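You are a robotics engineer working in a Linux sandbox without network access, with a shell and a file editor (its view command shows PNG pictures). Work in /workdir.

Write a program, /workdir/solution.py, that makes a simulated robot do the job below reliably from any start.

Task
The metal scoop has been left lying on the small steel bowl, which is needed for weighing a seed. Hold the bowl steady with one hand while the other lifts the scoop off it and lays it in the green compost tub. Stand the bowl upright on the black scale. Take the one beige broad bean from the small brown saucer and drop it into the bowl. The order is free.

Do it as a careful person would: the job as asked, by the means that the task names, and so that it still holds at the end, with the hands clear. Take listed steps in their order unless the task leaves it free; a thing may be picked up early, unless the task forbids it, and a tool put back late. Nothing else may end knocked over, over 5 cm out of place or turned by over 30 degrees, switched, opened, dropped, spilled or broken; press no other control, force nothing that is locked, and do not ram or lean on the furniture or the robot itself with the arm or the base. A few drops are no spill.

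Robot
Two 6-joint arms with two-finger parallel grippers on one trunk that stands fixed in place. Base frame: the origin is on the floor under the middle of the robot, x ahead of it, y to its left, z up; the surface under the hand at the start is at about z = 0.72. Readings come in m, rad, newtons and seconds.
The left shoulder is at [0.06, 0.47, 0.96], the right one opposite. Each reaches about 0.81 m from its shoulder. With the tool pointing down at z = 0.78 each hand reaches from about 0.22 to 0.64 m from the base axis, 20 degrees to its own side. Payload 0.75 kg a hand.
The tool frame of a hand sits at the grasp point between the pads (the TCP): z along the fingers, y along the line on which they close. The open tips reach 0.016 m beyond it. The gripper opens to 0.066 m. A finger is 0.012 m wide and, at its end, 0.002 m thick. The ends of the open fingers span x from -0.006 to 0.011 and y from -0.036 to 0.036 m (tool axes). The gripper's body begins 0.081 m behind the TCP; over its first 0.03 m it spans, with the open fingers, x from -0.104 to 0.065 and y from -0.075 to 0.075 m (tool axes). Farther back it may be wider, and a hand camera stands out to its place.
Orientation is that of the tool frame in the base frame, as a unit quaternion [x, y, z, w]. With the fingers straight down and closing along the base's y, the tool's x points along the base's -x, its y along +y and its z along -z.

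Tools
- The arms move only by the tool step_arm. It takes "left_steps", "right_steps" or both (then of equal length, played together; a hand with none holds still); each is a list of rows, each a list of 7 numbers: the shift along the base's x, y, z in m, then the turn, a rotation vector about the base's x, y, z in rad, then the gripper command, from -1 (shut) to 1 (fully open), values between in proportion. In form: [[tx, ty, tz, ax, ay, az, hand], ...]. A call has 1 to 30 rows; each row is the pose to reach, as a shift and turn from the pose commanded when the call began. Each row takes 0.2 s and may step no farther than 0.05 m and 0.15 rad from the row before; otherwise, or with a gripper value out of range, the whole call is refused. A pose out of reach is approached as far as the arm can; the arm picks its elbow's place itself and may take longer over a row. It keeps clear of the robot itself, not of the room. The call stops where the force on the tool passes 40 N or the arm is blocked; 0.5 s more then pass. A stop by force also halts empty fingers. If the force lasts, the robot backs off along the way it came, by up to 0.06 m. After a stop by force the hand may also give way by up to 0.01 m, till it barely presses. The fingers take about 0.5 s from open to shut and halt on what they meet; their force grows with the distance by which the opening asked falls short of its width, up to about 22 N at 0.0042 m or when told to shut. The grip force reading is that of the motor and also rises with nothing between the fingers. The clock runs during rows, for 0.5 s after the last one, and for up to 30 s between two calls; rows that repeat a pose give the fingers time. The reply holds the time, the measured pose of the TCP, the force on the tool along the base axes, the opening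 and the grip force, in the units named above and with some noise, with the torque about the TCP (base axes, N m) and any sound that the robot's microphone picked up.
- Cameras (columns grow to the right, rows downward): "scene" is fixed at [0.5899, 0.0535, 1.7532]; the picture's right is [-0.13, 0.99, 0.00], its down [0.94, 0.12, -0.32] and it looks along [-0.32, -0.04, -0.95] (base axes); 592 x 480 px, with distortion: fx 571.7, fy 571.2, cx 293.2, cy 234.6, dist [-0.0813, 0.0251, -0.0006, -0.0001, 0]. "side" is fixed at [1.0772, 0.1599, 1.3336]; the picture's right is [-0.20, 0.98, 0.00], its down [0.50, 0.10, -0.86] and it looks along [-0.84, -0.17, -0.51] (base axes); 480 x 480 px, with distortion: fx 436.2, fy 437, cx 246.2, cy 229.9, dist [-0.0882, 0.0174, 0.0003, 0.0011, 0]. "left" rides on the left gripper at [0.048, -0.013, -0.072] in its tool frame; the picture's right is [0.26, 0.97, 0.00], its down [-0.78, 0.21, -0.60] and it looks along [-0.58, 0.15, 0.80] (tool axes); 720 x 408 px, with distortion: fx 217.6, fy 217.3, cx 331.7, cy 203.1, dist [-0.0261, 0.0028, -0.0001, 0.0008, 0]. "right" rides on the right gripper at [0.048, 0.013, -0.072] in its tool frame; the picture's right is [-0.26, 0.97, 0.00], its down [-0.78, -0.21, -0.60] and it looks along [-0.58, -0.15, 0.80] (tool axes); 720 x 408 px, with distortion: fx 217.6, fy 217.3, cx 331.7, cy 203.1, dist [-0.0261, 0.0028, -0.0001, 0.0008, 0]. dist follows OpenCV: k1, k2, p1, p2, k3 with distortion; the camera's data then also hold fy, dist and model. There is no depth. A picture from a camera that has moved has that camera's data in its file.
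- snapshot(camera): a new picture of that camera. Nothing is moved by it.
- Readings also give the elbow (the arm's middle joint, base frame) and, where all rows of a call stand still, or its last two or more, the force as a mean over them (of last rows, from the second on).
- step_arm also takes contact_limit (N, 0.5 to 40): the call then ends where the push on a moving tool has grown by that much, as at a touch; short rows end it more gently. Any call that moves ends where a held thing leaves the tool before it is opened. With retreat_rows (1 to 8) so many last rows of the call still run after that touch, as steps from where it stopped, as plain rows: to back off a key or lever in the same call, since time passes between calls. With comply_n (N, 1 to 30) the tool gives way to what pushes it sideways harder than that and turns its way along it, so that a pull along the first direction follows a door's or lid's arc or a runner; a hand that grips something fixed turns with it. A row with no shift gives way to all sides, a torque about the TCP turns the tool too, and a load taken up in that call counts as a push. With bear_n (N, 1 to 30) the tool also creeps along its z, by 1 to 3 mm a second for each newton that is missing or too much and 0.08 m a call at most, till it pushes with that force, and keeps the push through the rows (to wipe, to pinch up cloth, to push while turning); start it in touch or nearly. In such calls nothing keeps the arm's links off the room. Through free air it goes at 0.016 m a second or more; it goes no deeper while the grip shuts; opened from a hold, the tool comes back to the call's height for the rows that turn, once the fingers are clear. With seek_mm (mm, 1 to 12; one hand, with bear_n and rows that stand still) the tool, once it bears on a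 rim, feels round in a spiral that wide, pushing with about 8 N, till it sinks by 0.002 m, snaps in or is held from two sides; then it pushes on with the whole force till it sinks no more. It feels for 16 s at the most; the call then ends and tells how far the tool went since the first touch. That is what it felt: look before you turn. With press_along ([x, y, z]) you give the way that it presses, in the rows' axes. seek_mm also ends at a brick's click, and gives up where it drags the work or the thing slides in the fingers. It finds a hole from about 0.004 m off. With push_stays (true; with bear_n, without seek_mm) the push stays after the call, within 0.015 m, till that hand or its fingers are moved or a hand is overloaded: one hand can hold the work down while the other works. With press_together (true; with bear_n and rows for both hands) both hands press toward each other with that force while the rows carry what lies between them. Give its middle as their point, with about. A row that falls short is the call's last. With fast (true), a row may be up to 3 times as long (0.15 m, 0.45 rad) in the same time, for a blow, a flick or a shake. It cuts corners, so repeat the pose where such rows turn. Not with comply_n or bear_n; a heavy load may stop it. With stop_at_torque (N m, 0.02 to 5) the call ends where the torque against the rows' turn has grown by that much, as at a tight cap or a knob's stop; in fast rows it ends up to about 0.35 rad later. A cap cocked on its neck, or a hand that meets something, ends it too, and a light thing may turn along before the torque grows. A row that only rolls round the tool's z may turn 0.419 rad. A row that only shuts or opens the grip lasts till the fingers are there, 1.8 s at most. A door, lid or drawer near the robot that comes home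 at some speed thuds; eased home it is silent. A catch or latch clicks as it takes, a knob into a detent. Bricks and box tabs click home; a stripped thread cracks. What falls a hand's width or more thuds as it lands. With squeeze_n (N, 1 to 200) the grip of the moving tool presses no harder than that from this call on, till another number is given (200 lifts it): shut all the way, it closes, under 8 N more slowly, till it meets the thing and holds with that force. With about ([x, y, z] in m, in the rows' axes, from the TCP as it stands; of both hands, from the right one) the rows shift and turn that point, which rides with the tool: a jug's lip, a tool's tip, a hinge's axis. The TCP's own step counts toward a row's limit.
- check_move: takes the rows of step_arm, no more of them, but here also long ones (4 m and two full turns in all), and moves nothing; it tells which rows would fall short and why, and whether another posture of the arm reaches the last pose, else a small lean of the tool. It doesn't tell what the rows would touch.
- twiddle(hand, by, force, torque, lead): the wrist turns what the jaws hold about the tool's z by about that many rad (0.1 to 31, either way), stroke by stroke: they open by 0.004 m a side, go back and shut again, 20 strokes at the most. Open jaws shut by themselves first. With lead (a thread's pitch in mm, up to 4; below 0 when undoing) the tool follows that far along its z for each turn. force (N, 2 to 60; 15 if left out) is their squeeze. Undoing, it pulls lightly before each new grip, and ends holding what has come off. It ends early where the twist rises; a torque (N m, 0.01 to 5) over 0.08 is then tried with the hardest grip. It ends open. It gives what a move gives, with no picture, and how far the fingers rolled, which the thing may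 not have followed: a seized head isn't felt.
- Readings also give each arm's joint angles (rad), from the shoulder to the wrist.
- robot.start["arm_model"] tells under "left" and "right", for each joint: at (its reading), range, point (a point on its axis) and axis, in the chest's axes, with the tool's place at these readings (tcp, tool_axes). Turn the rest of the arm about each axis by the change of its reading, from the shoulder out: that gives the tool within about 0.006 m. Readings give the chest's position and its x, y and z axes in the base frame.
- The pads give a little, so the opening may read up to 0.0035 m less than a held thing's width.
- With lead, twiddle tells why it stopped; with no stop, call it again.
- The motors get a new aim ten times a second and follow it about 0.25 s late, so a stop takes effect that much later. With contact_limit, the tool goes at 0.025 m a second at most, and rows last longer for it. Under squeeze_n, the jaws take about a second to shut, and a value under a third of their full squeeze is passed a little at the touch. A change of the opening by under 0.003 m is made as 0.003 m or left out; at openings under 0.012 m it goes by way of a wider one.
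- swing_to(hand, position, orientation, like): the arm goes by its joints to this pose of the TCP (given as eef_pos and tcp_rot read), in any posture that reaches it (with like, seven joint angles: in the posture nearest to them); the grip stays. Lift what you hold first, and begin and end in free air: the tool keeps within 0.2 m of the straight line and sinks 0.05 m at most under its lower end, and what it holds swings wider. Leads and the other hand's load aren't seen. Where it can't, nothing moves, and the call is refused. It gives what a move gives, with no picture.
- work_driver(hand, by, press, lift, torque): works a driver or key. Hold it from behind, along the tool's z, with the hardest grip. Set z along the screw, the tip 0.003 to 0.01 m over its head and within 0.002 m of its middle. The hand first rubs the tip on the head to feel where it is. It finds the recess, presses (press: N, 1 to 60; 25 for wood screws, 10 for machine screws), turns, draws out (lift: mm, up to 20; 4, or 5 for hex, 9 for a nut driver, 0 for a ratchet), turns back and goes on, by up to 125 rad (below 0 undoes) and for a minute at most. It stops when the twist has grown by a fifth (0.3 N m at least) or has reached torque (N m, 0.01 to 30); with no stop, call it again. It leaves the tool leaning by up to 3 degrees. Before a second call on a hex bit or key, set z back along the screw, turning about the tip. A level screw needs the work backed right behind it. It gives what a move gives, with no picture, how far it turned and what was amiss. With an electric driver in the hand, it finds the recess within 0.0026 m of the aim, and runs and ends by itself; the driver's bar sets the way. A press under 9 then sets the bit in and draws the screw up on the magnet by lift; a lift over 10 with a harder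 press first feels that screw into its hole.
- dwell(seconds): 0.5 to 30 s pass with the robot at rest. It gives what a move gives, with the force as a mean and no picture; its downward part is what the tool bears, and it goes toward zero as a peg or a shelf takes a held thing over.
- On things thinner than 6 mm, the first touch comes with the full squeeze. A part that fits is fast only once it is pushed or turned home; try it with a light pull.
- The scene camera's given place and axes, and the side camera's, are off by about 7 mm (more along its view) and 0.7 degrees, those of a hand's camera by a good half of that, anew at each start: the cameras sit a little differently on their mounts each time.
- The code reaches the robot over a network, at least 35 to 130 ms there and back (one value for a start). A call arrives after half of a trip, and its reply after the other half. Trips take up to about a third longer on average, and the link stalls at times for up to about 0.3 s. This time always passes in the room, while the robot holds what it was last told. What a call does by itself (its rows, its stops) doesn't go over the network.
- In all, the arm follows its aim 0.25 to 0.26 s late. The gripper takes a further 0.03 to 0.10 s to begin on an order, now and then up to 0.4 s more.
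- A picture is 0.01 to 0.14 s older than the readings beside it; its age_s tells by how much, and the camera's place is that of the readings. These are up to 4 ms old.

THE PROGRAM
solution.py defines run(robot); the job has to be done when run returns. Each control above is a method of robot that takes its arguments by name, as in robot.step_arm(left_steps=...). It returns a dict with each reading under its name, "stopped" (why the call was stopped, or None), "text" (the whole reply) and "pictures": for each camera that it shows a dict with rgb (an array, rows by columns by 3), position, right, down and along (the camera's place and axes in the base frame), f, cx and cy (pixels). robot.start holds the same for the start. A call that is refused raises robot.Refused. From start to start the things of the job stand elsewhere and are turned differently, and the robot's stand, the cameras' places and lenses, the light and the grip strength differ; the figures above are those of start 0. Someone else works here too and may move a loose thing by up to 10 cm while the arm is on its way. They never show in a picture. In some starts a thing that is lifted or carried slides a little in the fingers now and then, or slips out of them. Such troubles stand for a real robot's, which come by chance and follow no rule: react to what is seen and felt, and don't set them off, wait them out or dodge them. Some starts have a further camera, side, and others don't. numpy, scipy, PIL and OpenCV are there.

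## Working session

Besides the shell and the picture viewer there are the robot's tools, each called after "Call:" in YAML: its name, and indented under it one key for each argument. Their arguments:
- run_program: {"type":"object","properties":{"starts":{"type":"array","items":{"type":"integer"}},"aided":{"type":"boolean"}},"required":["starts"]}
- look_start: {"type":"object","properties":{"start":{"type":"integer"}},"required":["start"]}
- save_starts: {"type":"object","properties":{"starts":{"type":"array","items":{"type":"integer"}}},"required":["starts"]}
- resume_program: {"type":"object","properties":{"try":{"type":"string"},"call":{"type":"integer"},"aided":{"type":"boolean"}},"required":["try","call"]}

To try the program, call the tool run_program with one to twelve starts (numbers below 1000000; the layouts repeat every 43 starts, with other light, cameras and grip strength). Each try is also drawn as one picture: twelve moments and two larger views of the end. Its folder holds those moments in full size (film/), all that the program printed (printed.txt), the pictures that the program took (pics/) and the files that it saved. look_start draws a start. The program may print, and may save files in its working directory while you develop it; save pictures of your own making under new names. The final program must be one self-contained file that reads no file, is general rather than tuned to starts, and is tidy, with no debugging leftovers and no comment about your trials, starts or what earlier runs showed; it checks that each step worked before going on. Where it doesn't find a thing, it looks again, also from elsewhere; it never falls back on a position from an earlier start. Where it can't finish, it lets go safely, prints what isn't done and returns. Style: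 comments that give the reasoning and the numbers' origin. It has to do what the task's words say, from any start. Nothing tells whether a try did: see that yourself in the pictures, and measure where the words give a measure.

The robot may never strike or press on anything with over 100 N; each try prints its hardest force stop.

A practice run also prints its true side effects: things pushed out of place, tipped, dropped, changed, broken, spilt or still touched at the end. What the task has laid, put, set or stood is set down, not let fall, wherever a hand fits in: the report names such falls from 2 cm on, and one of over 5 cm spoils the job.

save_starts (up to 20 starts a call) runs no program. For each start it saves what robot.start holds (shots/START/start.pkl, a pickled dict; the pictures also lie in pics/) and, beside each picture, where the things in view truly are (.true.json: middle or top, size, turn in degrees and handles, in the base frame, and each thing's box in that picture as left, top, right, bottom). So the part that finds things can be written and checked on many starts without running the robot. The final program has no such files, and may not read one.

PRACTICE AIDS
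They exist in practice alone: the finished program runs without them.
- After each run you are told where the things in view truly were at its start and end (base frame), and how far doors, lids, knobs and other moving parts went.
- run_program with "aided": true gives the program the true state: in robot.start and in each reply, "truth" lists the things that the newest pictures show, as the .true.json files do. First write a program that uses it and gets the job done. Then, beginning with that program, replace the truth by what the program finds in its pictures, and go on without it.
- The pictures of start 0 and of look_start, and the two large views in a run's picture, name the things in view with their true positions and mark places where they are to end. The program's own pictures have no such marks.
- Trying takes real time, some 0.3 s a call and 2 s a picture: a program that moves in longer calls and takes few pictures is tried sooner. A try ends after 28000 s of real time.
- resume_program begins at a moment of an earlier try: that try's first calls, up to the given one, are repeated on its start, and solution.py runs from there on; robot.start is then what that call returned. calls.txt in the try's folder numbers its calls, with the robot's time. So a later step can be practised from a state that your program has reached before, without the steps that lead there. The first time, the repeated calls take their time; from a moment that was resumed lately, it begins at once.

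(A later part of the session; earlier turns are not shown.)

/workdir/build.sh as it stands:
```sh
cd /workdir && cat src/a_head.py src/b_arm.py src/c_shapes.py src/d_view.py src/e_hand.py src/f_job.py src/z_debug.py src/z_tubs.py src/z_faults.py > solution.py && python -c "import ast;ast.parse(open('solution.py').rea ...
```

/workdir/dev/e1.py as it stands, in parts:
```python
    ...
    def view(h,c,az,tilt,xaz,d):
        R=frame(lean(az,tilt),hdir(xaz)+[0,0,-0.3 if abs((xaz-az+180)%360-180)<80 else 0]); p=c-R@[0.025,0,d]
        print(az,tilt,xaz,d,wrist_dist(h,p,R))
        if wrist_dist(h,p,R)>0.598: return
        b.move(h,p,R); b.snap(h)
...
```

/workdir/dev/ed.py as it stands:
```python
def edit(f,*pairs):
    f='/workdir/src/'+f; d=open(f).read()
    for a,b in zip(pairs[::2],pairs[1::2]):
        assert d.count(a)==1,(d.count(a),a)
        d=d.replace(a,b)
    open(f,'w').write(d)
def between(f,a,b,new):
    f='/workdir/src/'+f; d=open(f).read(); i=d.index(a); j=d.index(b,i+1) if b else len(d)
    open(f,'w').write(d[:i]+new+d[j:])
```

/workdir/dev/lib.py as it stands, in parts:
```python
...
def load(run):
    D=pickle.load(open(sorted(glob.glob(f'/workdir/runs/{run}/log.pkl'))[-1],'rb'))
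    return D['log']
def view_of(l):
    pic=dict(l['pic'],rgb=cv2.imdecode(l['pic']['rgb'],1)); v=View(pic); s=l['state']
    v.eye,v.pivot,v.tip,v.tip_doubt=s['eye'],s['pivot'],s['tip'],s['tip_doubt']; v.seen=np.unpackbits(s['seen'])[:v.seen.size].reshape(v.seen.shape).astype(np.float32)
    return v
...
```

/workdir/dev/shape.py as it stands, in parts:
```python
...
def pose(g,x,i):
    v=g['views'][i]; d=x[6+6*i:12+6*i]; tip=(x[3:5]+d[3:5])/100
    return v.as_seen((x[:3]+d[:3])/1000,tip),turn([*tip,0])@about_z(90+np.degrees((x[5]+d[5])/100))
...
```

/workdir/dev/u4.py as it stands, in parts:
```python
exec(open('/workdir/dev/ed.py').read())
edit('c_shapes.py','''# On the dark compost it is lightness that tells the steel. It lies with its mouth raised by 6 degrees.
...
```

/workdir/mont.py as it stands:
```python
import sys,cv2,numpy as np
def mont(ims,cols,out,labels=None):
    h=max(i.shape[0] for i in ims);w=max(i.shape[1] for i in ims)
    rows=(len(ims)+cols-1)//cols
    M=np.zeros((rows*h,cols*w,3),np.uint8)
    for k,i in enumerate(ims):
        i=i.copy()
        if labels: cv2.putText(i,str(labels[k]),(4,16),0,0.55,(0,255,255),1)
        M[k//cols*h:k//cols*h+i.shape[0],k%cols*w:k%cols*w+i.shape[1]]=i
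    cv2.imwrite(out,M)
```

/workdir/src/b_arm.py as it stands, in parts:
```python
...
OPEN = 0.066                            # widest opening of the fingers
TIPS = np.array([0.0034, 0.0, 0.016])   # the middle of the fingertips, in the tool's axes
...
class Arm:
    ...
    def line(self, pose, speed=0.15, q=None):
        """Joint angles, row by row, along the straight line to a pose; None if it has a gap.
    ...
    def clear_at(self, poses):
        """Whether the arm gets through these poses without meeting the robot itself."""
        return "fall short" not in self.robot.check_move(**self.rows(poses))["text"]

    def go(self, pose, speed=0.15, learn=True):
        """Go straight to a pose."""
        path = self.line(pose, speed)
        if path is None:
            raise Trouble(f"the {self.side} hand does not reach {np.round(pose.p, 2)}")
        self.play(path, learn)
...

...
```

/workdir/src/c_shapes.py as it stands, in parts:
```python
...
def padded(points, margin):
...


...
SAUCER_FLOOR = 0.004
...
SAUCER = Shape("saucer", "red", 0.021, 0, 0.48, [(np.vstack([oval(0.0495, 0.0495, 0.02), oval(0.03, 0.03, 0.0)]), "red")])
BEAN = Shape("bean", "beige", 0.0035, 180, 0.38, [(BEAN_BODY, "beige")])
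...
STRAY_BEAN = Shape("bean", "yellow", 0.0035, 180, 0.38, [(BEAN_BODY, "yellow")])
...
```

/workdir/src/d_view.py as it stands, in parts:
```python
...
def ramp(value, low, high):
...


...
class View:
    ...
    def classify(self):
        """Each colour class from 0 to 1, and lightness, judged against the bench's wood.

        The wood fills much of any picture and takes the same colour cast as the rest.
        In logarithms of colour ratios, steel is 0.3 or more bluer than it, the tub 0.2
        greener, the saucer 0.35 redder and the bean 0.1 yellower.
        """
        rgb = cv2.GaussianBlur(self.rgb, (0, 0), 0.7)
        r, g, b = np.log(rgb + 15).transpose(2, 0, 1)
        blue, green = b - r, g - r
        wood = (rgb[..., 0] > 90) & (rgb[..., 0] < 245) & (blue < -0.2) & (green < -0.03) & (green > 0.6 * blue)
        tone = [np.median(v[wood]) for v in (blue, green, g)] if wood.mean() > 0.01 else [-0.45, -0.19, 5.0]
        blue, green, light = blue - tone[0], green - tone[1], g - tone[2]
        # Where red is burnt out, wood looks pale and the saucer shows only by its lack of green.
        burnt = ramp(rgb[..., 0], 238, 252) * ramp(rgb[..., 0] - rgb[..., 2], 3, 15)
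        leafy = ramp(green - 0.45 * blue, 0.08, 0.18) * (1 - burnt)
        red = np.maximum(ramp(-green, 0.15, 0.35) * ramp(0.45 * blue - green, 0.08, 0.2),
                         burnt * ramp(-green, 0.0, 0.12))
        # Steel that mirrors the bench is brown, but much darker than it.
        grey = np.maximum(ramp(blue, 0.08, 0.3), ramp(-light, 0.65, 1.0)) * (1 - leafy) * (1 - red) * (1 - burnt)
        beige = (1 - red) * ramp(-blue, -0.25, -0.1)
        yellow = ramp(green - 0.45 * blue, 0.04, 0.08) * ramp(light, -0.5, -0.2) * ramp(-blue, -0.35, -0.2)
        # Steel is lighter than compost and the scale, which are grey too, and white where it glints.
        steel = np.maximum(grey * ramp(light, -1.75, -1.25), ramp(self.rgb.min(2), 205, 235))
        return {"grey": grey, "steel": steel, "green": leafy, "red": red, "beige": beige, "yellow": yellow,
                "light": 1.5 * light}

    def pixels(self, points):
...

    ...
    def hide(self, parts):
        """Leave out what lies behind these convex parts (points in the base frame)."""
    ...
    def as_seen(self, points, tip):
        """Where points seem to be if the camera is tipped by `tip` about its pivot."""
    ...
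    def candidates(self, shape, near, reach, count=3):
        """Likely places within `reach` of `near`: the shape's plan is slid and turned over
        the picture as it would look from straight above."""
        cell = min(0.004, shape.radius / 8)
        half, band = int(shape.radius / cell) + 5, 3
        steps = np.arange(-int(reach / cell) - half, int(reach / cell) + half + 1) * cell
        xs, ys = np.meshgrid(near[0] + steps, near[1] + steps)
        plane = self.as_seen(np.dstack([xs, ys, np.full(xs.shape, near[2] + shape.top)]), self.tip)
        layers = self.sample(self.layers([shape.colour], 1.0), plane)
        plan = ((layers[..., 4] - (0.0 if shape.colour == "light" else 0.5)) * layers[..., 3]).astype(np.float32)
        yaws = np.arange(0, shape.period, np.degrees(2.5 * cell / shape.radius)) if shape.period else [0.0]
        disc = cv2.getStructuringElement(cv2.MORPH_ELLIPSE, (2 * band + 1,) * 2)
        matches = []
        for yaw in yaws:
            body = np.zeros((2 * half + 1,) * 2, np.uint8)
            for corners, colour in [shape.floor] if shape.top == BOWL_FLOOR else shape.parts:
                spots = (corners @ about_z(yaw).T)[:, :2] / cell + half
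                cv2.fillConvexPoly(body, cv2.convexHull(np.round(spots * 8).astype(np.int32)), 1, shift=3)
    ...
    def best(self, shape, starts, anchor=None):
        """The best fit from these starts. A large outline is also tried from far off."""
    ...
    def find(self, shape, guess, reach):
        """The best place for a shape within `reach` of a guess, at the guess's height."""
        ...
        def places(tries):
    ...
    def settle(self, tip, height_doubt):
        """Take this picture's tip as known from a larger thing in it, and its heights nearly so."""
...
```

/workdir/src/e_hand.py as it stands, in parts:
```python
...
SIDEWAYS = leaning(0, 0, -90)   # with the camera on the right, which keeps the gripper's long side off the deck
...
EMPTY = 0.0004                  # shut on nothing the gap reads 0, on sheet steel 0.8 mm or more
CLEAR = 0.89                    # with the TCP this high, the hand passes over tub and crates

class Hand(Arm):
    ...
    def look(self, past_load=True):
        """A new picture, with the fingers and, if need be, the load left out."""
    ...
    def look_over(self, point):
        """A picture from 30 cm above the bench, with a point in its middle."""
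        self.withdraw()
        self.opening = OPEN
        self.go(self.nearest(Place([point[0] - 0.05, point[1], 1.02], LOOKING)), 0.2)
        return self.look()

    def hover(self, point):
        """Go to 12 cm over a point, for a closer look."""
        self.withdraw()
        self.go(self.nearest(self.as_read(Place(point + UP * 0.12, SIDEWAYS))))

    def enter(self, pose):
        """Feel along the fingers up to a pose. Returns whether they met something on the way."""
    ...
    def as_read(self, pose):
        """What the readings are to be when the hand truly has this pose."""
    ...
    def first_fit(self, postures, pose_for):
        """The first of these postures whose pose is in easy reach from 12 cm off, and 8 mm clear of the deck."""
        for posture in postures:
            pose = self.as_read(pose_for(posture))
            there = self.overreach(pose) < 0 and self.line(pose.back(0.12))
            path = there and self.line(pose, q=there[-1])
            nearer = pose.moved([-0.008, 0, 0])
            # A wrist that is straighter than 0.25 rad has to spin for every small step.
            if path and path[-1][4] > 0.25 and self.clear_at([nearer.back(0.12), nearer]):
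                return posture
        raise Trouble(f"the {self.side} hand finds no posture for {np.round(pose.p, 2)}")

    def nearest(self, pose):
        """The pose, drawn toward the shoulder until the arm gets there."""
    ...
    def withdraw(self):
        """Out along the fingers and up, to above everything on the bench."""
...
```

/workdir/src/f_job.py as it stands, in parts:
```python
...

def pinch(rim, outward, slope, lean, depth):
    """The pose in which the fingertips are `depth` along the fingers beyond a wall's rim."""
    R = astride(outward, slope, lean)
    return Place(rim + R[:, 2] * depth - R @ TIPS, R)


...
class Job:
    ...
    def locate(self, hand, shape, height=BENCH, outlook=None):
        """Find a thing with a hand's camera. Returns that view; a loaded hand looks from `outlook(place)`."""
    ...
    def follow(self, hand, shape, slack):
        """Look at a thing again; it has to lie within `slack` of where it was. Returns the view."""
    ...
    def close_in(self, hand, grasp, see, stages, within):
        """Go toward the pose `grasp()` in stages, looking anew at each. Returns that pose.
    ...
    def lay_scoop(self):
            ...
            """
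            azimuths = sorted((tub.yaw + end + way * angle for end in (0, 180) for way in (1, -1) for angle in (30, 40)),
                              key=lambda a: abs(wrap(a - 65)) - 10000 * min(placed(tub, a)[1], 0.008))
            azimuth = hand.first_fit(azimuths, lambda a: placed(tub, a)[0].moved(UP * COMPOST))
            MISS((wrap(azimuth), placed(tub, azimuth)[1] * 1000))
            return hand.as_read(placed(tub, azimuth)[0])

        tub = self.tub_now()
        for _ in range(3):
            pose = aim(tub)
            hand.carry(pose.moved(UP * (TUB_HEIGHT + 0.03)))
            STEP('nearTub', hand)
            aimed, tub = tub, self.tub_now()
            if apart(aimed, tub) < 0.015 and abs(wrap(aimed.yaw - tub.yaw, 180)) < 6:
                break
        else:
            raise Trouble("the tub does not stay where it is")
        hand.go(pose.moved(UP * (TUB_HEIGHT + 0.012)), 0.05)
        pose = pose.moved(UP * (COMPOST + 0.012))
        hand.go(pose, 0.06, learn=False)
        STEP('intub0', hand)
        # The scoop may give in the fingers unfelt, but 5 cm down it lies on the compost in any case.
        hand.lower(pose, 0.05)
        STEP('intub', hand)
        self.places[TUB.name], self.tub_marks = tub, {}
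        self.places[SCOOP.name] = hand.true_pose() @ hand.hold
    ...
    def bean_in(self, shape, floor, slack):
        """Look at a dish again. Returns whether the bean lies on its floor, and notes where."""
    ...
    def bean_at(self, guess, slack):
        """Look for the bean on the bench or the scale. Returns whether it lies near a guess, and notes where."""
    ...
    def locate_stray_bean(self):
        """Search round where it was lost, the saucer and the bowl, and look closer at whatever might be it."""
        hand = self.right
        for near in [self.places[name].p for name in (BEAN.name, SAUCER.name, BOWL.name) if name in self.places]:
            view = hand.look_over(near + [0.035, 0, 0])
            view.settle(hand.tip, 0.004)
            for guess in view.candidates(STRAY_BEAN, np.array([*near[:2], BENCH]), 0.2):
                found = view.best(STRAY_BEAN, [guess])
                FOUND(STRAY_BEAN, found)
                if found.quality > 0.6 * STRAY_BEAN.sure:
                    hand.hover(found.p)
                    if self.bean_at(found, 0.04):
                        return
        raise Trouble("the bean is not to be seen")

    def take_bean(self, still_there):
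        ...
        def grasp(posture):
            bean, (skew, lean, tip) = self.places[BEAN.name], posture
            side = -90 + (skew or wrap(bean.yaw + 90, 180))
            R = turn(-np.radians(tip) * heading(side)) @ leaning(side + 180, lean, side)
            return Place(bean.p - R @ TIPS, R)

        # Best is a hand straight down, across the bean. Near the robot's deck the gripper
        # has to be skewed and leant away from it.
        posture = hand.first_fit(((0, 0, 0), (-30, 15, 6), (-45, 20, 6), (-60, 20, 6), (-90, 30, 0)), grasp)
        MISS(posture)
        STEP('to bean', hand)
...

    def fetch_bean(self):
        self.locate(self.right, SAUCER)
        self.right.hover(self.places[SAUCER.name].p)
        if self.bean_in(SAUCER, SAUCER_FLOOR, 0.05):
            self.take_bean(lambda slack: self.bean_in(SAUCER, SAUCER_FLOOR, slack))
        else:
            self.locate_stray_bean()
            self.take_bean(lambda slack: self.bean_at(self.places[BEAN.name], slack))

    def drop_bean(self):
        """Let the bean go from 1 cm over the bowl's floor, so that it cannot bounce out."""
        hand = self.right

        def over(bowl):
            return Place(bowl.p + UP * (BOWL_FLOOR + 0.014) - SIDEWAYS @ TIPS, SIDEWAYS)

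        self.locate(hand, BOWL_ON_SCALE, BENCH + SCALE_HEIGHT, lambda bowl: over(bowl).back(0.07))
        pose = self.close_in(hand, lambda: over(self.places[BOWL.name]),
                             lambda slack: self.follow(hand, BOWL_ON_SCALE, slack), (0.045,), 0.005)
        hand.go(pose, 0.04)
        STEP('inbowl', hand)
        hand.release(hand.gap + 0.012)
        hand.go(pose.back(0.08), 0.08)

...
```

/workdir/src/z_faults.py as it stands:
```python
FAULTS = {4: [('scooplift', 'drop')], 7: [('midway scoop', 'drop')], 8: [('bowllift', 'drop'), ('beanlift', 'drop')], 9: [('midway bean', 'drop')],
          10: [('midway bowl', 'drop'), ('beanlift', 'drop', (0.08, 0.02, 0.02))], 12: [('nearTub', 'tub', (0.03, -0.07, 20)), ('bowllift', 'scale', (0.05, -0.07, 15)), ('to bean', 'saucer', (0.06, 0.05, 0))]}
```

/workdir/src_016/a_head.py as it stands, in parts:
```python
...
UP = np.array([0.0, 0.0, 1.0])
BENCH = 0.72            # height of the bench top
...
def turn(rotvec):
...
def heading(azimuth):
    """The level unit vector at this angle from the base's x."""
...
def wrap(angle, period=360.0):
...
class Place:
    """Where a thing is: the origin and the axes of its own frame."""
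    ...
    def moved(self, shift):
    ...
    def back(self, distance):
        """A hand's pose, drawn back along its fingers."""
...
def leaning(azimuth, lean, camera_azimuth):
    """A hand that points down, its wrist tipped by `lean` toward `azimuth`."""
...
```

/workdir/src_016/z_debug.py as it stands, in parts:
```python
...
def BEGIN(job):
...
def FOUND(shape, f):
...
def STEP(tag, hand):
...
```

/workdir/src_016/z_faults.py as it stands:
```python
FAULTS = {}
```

View /workdir/v/a.png

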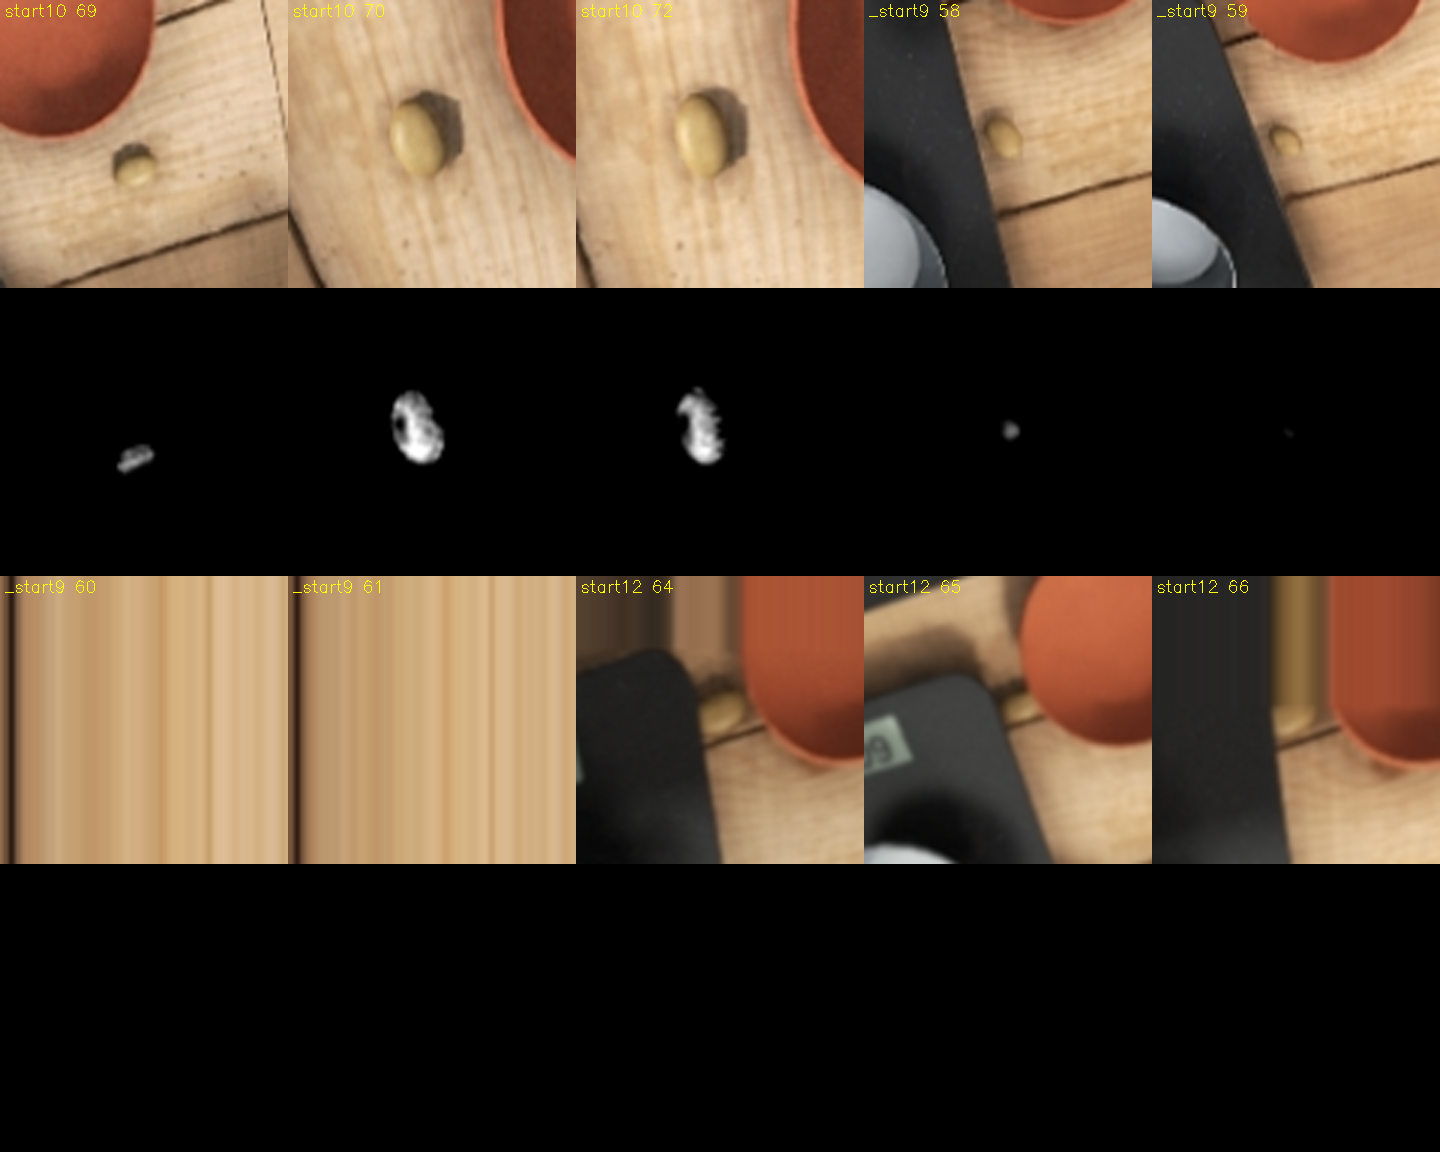

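```bash
cd /workdir && cat > dev/sb2.py <<'EOF'
exec(open('/workdir/dev/lib.py').read())
def raw(v):
    rgb = cv2.GaussianBlur(v.rgb, (0, 0), 0.7); r, g, b = np.log(rgb + 15).transpose(2, 0, 1); blue, green = b - r, g - r
    wood = (rgb[..., 0] > 90) & (rgb[..., 0] < 245) & (blue < -0.2) & (green < -0.03) & (green > 0.6 * blue)
    tone = [np.median(x[wood]) for x in (blue, green, g)]
    return blue - tone[0], green - tone[1], g - tone[2], wood
ims=[];lab=[]
for run,I in (('017_start10',(69,70)),('017_start9',(58,59)),('017_start12',(64,65))):
    L=load(run)
    for i in I:
        l=L[i]; v=view_of(l); t=np.array(l['truth']['broad bean seed']['centre']); c=v.pixels(v.as_seen(t,v.tip))
        b,g,li,wood=raw(v); y=g-.45*b
        x0,y0=np.round(c).astype(int); w=cv2.GaussianBlur(y,(0,0),1.5)[max(0,y0-14):y0+14,x0-14:x0+14]; j=np.unravel_index(w.argmax(),w.shape); p=(max(0,y0-14)+j[0],x0-14+j[1])
        print(run,i,f"bean y {y[p]:.3f} b {b[p]:.2f} li {li[p]:.2f} | wood y pct",np.round(np.percentile(y[wood],[5,50,95,99])*1000), 'slope',np.round(np.polyfit(b[wood],g[wood],1)[0],2))
        im=np.dstack([ramp(y,-.03,.08)*255]*3)*v.seen[...,None]; cv2.circle(im,(int(x0),int(y0)),22,(0,0,255),1); ims.append(im[:260,120:600].astype(np.uint8)); lab.append(f'{run[-7:]} {i}')
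mont(ims,3,'v/a.png',lab)
EOF
python dev/sb2.py
```

```text
017_start10 69 bean y 0.064 b -0.11 li 0.13 | wood y pct [-23.  -3.  15.  43.] slope 0.41
017_start10 70 bean y 0.090 b -0.16 li 0.34 | wood y pct [-23.  -5.  14.  23.] slope 0.47
017_start9 58 bean y 0.058 b -0.14 li -0.00 | wood y pct [-33.  -3.  14.  49.] slope 0.46
017_start9 59 bean y 0.044 b -0.17 li -0.11 | wood y pct [-36.  -4.  12.  46.] slope 0.45
017_start12 64 bean y 0.029 b -0.24 li -0.38 | wood y pct [-34.  -7.  14.  55.] slope 0.46
017_start12 65 bean y 0.027 b -0.23 li -0.35 | wood y pct [-34.  -4.  15.  49.] slope 0.52
```

View /workdir/v/a.png

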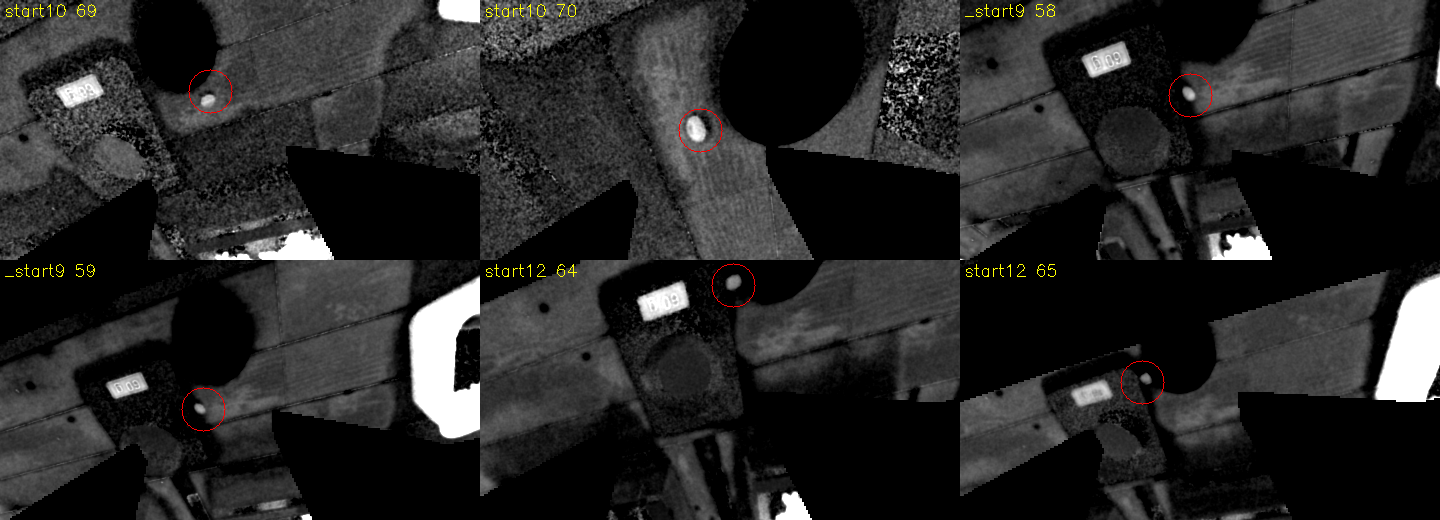

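```bash
cd /workdir && cat > /tmp/e7.py <<'EOF'
exec(open('/workdir/dev/ed.py').read())
edit('d_view.py','''ramp(green - 0.45 * blue, 0.04, 0.08) * ramp(light, -0.5, -0.2) * ramp(-blue, -0.35, -0.2)''','''ramp(green - 0.45 * blue, -0.015, 0.045) * ramp(light, -1.0, -0.6) * ramp(-blue, -0.2, -0.05)''',
'and the bean 0.1 yellower','and the bean 0.03 to 0.09 yellower',
'''(0.0 if shape.colour == "light" else 0.5)''','''{"light": 0.0, "yellow": 0.2}.get(shape.colour, 0.5)''')
EOF
python /tmp/e7.py; cat > dev/sb3.py <<'EOF'
exec(open('/workdir/dev/lib.py').read())
for run in ('017_start10','017_start9','017_start12'):
    L=load(run); I=[i for i,l in enumerate(L) if l['fits'] and l['fits'][0]['shape']=='STRAY_BEAN'][:6]
    for i in I:
        l=L[i]; v=view_of(l); v.settle(v.tip,.004); t=np.array(l['truth']['broad bean seed']['centre'])
        F=[v.best(STRAY_BEAN,[g]) for g in v.candidates(STRAY_BEAN,np.array([*l['pose'][0][:2],.72])+[.015,0,0],.2)]
        print(run,i,round(l['pose'][0][2],2),[(np.round((f.p-t)[:2]*1000).tolist(),round(float(f.quality),2),round(wrap(f.yaw-l['truth']['broad bean seed']['yaw'],180))) for f in F])
EOF
python dev/sb3.py
cat src/a_head.py src/b_arm.py src/c_shapes.py src/d_view.py src/e_hand.py src/f_job.py src/z_debug.py src/z_tubs.py src/z_faults.py > solution.py; cat >> solution.py <<'EOF'

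def run(robot):
    job = Job(robot); BEGIN(job); hand = job.right
    hand.go(Place([0.27, -0.1, 0.86], SIDEWAYS))
    rows = []
    for skew in (0, -10, -20, -30, -45):
        row = f"skew {skew}:"
        for lean, tip in ((0, 0), (0, 6), (0, 10), (15, 6), (25, 6), (25, 10), (35, 6), (35, 10)):
            side = -90 + skew
            R = turn(-np.radians(tip) * heading(side)) @ leaning(side + 180, lean, side)
            lo, hi = 0.19, 0.27
            for _ in range(6):
                x = (lo + hi) / 2; pose = Place(np.array([x, -0.095, 0.72]) - R @ TIPS, R)
                if hand.clear_at([pose.back(0.12), pose]): hi = x
                else: lo = x
            row += f" ({lean},{tip}) {hi*1000:.0f}"
        print(row)
EOF
```

```text
017_start10 69 1.02 [([11.0, -8.0], 0.49, 1), ([11.0, -8.0], 0.49, 1), ([11.0, -8.0], 0.49, 1)]
017_start10 70 0.84 [([4.0, -2.0], 0.54, 2), ([4.0, -2.0], 0.54, 2), ([4.0, -2.0], 0.54, 2)]
017_start10 72 0.86 [([5.0, -2.0], 0.56, 5), ([5.0, -2.0], 0.56, 5), ([5.0, -2.0], 0.56, 5)]
017_start10 77 1.02 [([10.0, -8.0], 0.47, 3), ([10.0, -8.0], 0.47, 3), ([10.0, -8.0], 0.47, 3)]
017_start10 78 0.84 [([4.0, -3.0], 0.51, 3), ([4.0, -3.0], 0.51, 3), ([4.0, -3.0], 0.51, 3)]
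017_start10 80 0.86 [([5.0, -3.0], 0.56, 3), ([5.0, -3.0], 0.56, 3), ([5.0, -3.0], 0.56, 3)]
017_start9 58 1.02 [([-3.0, -0.0], 0.52, -4), ([-3.0, -0.0], 0.52, -4), ([-3.0, -0.0], 0.52, -4)]
017_start9 59 1.02 [([-3.0, -4.0], 0.48, -1), ([-3.0, -4.0], 0.48, -1), ([-3.0, -5.0], 0.48, 1)]
017_start9 60 0.84 [([46.0, 237.0], 0.21, 47), ([154.0, 277.0], 0.25, -25), ([150.0, 243.0], 0.41, 47)]
017_start9 61 0.84 [([154.0, 246.0], 0.44, -17), ([154.0, 245.0], 0.44, -20), ([46.0, 236.0], 0.22, 46)]
017_start9 62 0.84 [([154.0, 246.0], 0.42, -16), ([150.0, 280.0], 0.28, 57), ([150.0, 280.0], 0.28, 63)]
017_start9 63 1.02 [([-3.0, 4.0], 0.56, -5), ([-3.0, 4.0], 0.56, -5), ([-3.0, 4.0], 0.56, -5)]
017_start12 64 1.02 [([-1.0, 3.0], 0.49, -14), ([-1.0, 3.0], 0.49, -14), ([-1.0, 3.0], 0.49, -14)]
017_start12 65 1.02 [([-2.0, 6.0], 0.39, 23), ([-2.0, 11.0], 0.41, -34), ([-2.0, 6.0], 0.39, 23)]
017_start12 66 1.02 [([-5.0, 1.0], 0.56, 35), ([-5.0, 1.0], 0.56, 34), ([-5.0, 1.0], 0.56, 35)]
017_start12 67 0.84 [([1.0, -2.0], 0.57, 12), ([1.0, -2.0], 0.58, 11), ([-0.0, 0.0], 0.56, 33)]
017_start12 68 0.84 [([2.0, -2.0], 0.57, 12), ([1.0, -2.0], 0.56, 12), ([-1.0, 0.0], 0.55, 32)]
017_start12 69 0.84 [([1.0, -2.0], 0.57, 10), ([2.0, -2.0], 0.57, 10), ([1.0, -2.0], 0.57, 11)]
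```

Call:
run_program:
  starts: [12]
  aided: true

```text
start 12: the program ran to its end; ended at 19 s after 241 calls; force stops 0; side effects: none; picture: runs/018_start12/film.png
truly, at the start (base frame, m): weighing dish middle [0.355, 0.0, 0.743], turned -90.0 degrees; compost scoop middle [0.355, -0.009, 0.778], turned -89.0 degrees; compost tub middle [0.313, 0.313, 0.765], turned 85.0 degrees; seed scale pan top [0.343, -0.25, 0.738], turned -90.0 degrees; broad bean seed middle [0.23, -0.1, 0.727], turned -90.0 degrees; wire card holder middle [0.587, -0.33, 0.983], turned -90.0 degrees; seed scale middle [0.325, -0.25, 0.729], turned -90.0 degrees; tansy leaves middle [0.615, -0.141, 0.844], turned to 0.1 degrees (shut 0.0, open 75.0); tansy leaves middle [0.575, -0.02, 0.842], turned to 0.3 degrees (shut 0.0, open 75.0); seed scale tare button middle [0.239, -0.305, 0.739], slid to -0.0 (shut 0.0, open 0.002); tansy leaves middle [0.616, -0.088, 0.831], turned to 0.0 degrees (shut 0.0, open 75.0); bean saucer middle [0.23, -0.1, 0.73], turned -90.0 degrees; tansy plant middle [0.618, -0.119, 0.766], turned -86.0 degrees; tansy leaves middle [0.59, 0.033, 0.844], turned to -0.0 degrees (shut 0.0, open 75.0); tagetes leaves middle [0.619, -0.439, 0.882], turned to 0.1 degrees (shut 0.0, open 75.0); tansy leaves middle [0.701, -0.08, 0.873], turned to 0.4 degrees (shut 0.0, open 75.0)
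truly, at the end (base frame, m): weighing dish middle [0.355, 0.0, 0.743], turned -90.0 degrees; compost scoop middle [0.355, -0.009, 0.778], turned -89.0 degrees; compost tub middle [0.313, 0.313, 0.765], turned 85.0 degrees; seed scale pan top [0.343, -0.25, 0.738], turned -90.0 degrees; broad bean seed middle [0.23, -0.1, 0.727], turned -90.0 degrees; bean saucer middle [0.23, -0.1, 0.73], turned -90.0 degrees; seed scale middle [0.325, -0.25, 0.729], turned -90.0 degrees; seed scale tare button middle [0.239, -0.305, 0.739], slid to -0.0 (shut 0.0, open 0.002); tansy leaves middle [0.575, -0.02, 0.842], turned to 0.3 degrees (shut 0.0, open 75.0); tansy leaves middle [0.615, -0.141, 0.844], turned to 0.1 degrees (shut 0.0, open 75.0); tansy leaves middle [0.616, -0.088, 0.831], turned to 0.0 degrees (shut 0.0, open 75.0); tansy leaves middle [0.59, 0.033, 0.844], turned to -0.0 degrees (shut 0.0, open 75.0); tansy plant middle [0.588, 0.008, 0.766], turned -93.0 degrees; tansy plant middle [0.618, -0.119, 0.766], turned -86.0 degrees; comfrey leaves middle [0.571, 0.266, 0.861], turned to 0.0 degrees (shut 0.0, open 75.0); comfrey leaves middle [0.566, 0.311, 0.871], turned to 0.2 degrees (shut 0.0, open 75.0)
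truly, parts that move: tansy leaves turns from 0 (shut) to 75 (open) degrees: 0.1 at the start, 0 to 0.1 on the way, 0 at the end; tansy leaves turns from 0 (shut) to 75 (open) degrees: 0.3 at the start, -0 to 0.3 on the way, -0 at the end; seed scale tare button slides from 0 (shut) to 2 (open) mm: -0 at the start, -0 to -0 on the way, -0 at the end; tagetes leaves turns from 0 (shut) to 75 (open) degrees: 0.1 at the start, 0.1 to 0.1 on the way, 0.1 at the end; tansy leaves turns from 0 (shut) to 75 (open) degrees: 0.4 at the start, 0.4 to 0.4 on the way, 0.4 at the end; comfrey leaves turns from 0 (shut) to 75 (open) degrees: 0 at the start, 0 to 0.2 on the way, 0.2 at the end
skew 0: (0,0) 252 (0,6) 242 (0,10) 235 (15,6) 242 (25,6) 244 (25,10) 238 (35,6) 270 (35,10) 270
skew -10: (0,0) 252 (0,6) 242 (0,10) 235 (15,6) 239 (25,6) 236 (25,10) 229 (35,6) 270 (35,10) 270
skew -20: (0,0) 251 (0,6) 242 (0,10) 235 (15,6) 234 (25,6) 228 (25,10) 221 (35,6) 270 (35,10) 270
skew -30: (0,0) 248 (0,6) 239 (0,10) 232 (15,6) 226 (25,6) 220 (25,10) 215 (35,6) 214 (35,10) 210
skew -45: (0,0) 240 (0,6) 232 (0,10) 228 (15,6) 219 (25,6) 210 (25,10) 206 (35,6) 202 (35,10) 200
```

```bash
cd /workdir && cat > /tmp/e8.py <<'EOF'
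exec(open('/workdir/dev/ed.py').read())
edit('e_hand.py','and 8 mm clear of the deck."""','and 6 mm clear of the deck."""','pose.moved([-0.008, 0, 0])','pose.moved([-0.006, 0, 0])')
edit('f_job.py','''            for guess in view.candidates(STRAY_BEAN, np.array([*near[:2], BENCH]), 0.2):
                found = view.best(STRAY_BEAN, [guess])
                FOUND(STRAY_BEAN, found)
                if found.quality > 0.6 * STRAY_BEAN.sure:
                    hand.hover(found.p)
                    if self.bean_at(found, 0.04):
                        return
''','''            for _ in range(3):
                found = view.find(STRAY_BEAN, Place([*near[:2], BENCH], np.eye(3)), 0.2)
                FOUND(STRAY_BEAN, found)
                if found.quality < 0.8 * STRAY_BEAN.sure:
                    break
                hand.hover(found.p)
                if self.bean_at(found, 0.04):
                    return
                view.hide([view.as_seen(padded([found.p], 0.03), view.tip)])
''',
'''            side = -90 + (skew or wrap(bean.yaw + 90, 180))
            R = turn(-np.radians(tip) * heading(side)) @ leaning(side + 180, lean, side)
            return Place(bean.p - R @ TIPS, R)

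        # Best is a hand straight down, across the bean. Near the robot's deck the gripper
        # has to be skewed and leant away from it.
        posture = hand.first_fit(((0, 0, 0), (-30, 15, 6), (-45, 20, 6), (-60, 20, 6), (-90, 30, 0)), grasp)
''','''            side = -120 + wrap(bean.yaw + 120, 180) + skew
            R = turn(-np.radians(tip) * heading(side)) @ leaning(side + 180, lean, side)
            # As the hand leans, only the lower corner of a fingertip gets below the bean's widest line.
            return Place(bean.p - R @ (TIPS - [0.00015 * lean, 0, 0]), R)

        # Best is a hand straight down, across the bean. Near the deck it has to tip, lean or be skewed.
        posture = hand.first_fit(((0, 0, 0), (0, 0, 3), (0, 0, 6), (0, 15, 3), (-15, 25, 6), (-30, 25, 6), (-30, 35, 6)), grasp)
''')
between('f_job.py','    def fetch_bean(','    def drop_bean(','''    def draw_saucer(self):
        """Hook the shut fingertips inside the saucer's far wall and draw it out from the deck."""
        hand = self.right
        R = turn([0, np.radians(10), 0]) @ SIDEWAYS

        def hook(saucer, radius):
            return Place(saucer.p + [radius, 0, SAUCER_FLOOR + 0.006] - R @ TIPS, R)

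        hand.opening = 0
        pose = self.close_in(hand, lambda: hook(self.places[SAUCER.name], 0.024),
                             lambda slack: self.follow(hand, SAUCER, slack), (0.04,), 0.005)
        hand.enter(pose)
        saucer = self.places[SAUCER.name]
        self.places[SAUCER.name] = saucer = Place([ROOMY_X, *saucer.p[1:]], saucer.R)
        # 6 mm over the floor, the fingertips meet the wall 34 mm from the middle.
        hand.go(hand.as_read(hook(saucer, 0.034)), 0.02, learn=False)
        STEP('drawn', hand)
        hand.go(hand.as_read(hook(saucer, 0.028)).back(0.02), 0.04)
        hand.opening = OPEN

    def fetch_bean(self):
        hand = self.right
        self.locate(hand, SAUCER)
        hand.hover(self.places[SAUCER.name].p)
        in_saucer = self.bean_in(SAUCER, SAUCER_FLOOR, 0.05)
        if in_saucer and self.places[SAUCER.name].p[0] < ROOMY_X - 0.007:
            self.draw_saucer()
            hand.hover(self.places[SAUCER.name].p)
            in_saucer = self.bean_in(SAUCER, SAUCER_FLOOR, 0.05)
        if in_saucer:
            self.take_bean(lambda slack: self.bean_in(SAUCER, SAUCER_FLOOR, slack))
        else:
            self.locate_stray_bean()
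            self.take_bean(lambda slack: self.bean_at(self.places[BEAN.name], slack))

''')
edit('f_job.py','''

def pinch(rim''','''# From this x on, a hand that is upright within 6 degrees gets at the bean and clears the deck.
ROOMY_X = 0.256


def pinch(rim''')
edit('e_hand.py','''        self.withdraw()
        self.go(self.nearest(self.as_read(Place(point + UP * 0.12, SIDEWAYS))))''','''        self.withdraw()
        self.opening = OPEN
        self.go(self.nearest(self.as_read(Place(point + UP * 0.12, SIDEWAYS))))''')
edit('f_job.py','''.back(0.02), 0.04)
        hand.opening = OPEN
''','''.back(0.02), 0.04)
''')
EOF
python /tmp/e8.py; sed -i 's/, 12: \[.*\]}/}/' src/z_faults.py; cat src/z_faults.py; sh build.sh; for s in 9 10 12; do echo $s; grep -n "snapshot" runs/017_start$s/calls.txt | awk -F: '{print $2}' | tail -28 | head -3; done; head -3 runs/017_start9/calls.txt; grep -n "t=" runs/017_start12/out.txt | grep -B2 -A1 " 1020\. \]" | cut -c1-60 | sed -n 1,40p | tail -22
```

```text
FAULTS = {4: [('scooplift', 'drop')], 7: [('midway scoop', 'drop')], 8: [('bowllift', 'drop'), ('beanlift', 'drop')], 9: [('midway bean', 'drop')],
          10: [('midway bowl', 'drop'), ('beanlift', 'drop', (0.08, 0.02, 0.02))]}
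 1599  9631 80308 solution.py
9
154 205.3 s snapshot
156 208.2 s snapshot
158 210.3 s snapshot
10
190 268.8 s snapshot
191 269.0 s snapshot
193 272.2 s snapshot
12
163 220.9 s snapshot
165 224.6 s snapshot
167 228.5 s snapshot
1 2.8 s step_arm
2 4.8 s step_arm
3 4.8 s snapshot
134:  r t=174 to [ 172.6 -109.3 1020. ] err [ 3.4  0.4 -0.9]
137:  r t=181 to [230.8 -87.9 836.3] err [-1.7 -1.8  0.6] de
--
157:  r t=202 to [ 333.7 -248.4  898.4] err [2.3 0.4 0.8] de
158:  r t=204 to [ 336.  -248.   899.2] err [0.6 0.4 0.6] de
159:  r t=209 to [ 175.2  -95.9 1020. ] err [ 2.4  2.1 -3.8]
162:  r t=216 to [218.1 -86.2 837.2] err [-1.3 -3.4  0.7] de
--
207:  r t=262 to [ 329.  -245.7  899. ] err [ 0.7 -0.3 -1.3]
208:  r t=263 to [ 329.7 -246.   897.7] err [0. 0. 0.] deg [
209:  r t=269 to [ 173.8  -94.1 1020. ] err [ 2.7  0.8 -3.1]
212:  r t=274 to [214.7 -83.9 835.8] err [-4.7 -2.5 17.8] de
216:  r t=277 to [208.2 -87.9 893.5] err [ 1.4  2.8 -0. ] de
217:  r t=278 to [209.6 -85.1 893.5] err [0. 0. 0.] deg [0. 
218:  r t=284 to [ 302.5 -223.2 1020. ] err [2.4 4.6 1.5] de
223:  r t=287 to [ 207.4  -86.4 1020. ] err [ 2.3 -0.4 -2.8]
228:  r t=290 to [ 315.5 -244.  1020. ] err [-1.4  0.3  2.7]
231:  r t=297 to [ 418.6 -150.   839.8] err [-4.2 -7.1 -1.7]
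--
255:  r t=323 to [ 330.8 -243.4  907.1] err [ 0.7  0.  -2.3]
256:  r t=324 to [ 331.5 -243.4  904.8] err [0.  0.1 0. ] de
257:  r t=330 to [ 172.4  -86.4 1020. ] err [ 2.1  7.1 -8.4]
```

```bash
cd /workdir && cat > /tmp/e9.py <<'EOF'
exec(open('/workdir/dev/ed.py').read())
edit('e_hand.py','''        """Go to 12 cm over a point, for a closer look."""
''','''        """Go to 12 cm over a point for a closer look, but keep the open fingers off the deck."""
''','''Place(point + UP * 0.12, SIDEWAYS)''','''Place([max(point[0], ROOMY_X), point[1], point[2] + 0.12], SIDEWAYS)''',
'''CLEAR = 0.89 ''','''ROOMY_X = 0.256                 # from here on the gripper clears the deck with its fingertips on the bench
CLEAR = 0.89 ''')
edit('f_job.py','''# From this x on, a hand that is upright within 6 degrees gets at the bean and clears the deck.
ROOMY_X = 0.256
''','')
EOF
python /tmp/e9.py; sh build.sh
```

```text
 1598  9634 80377 solution.py
```

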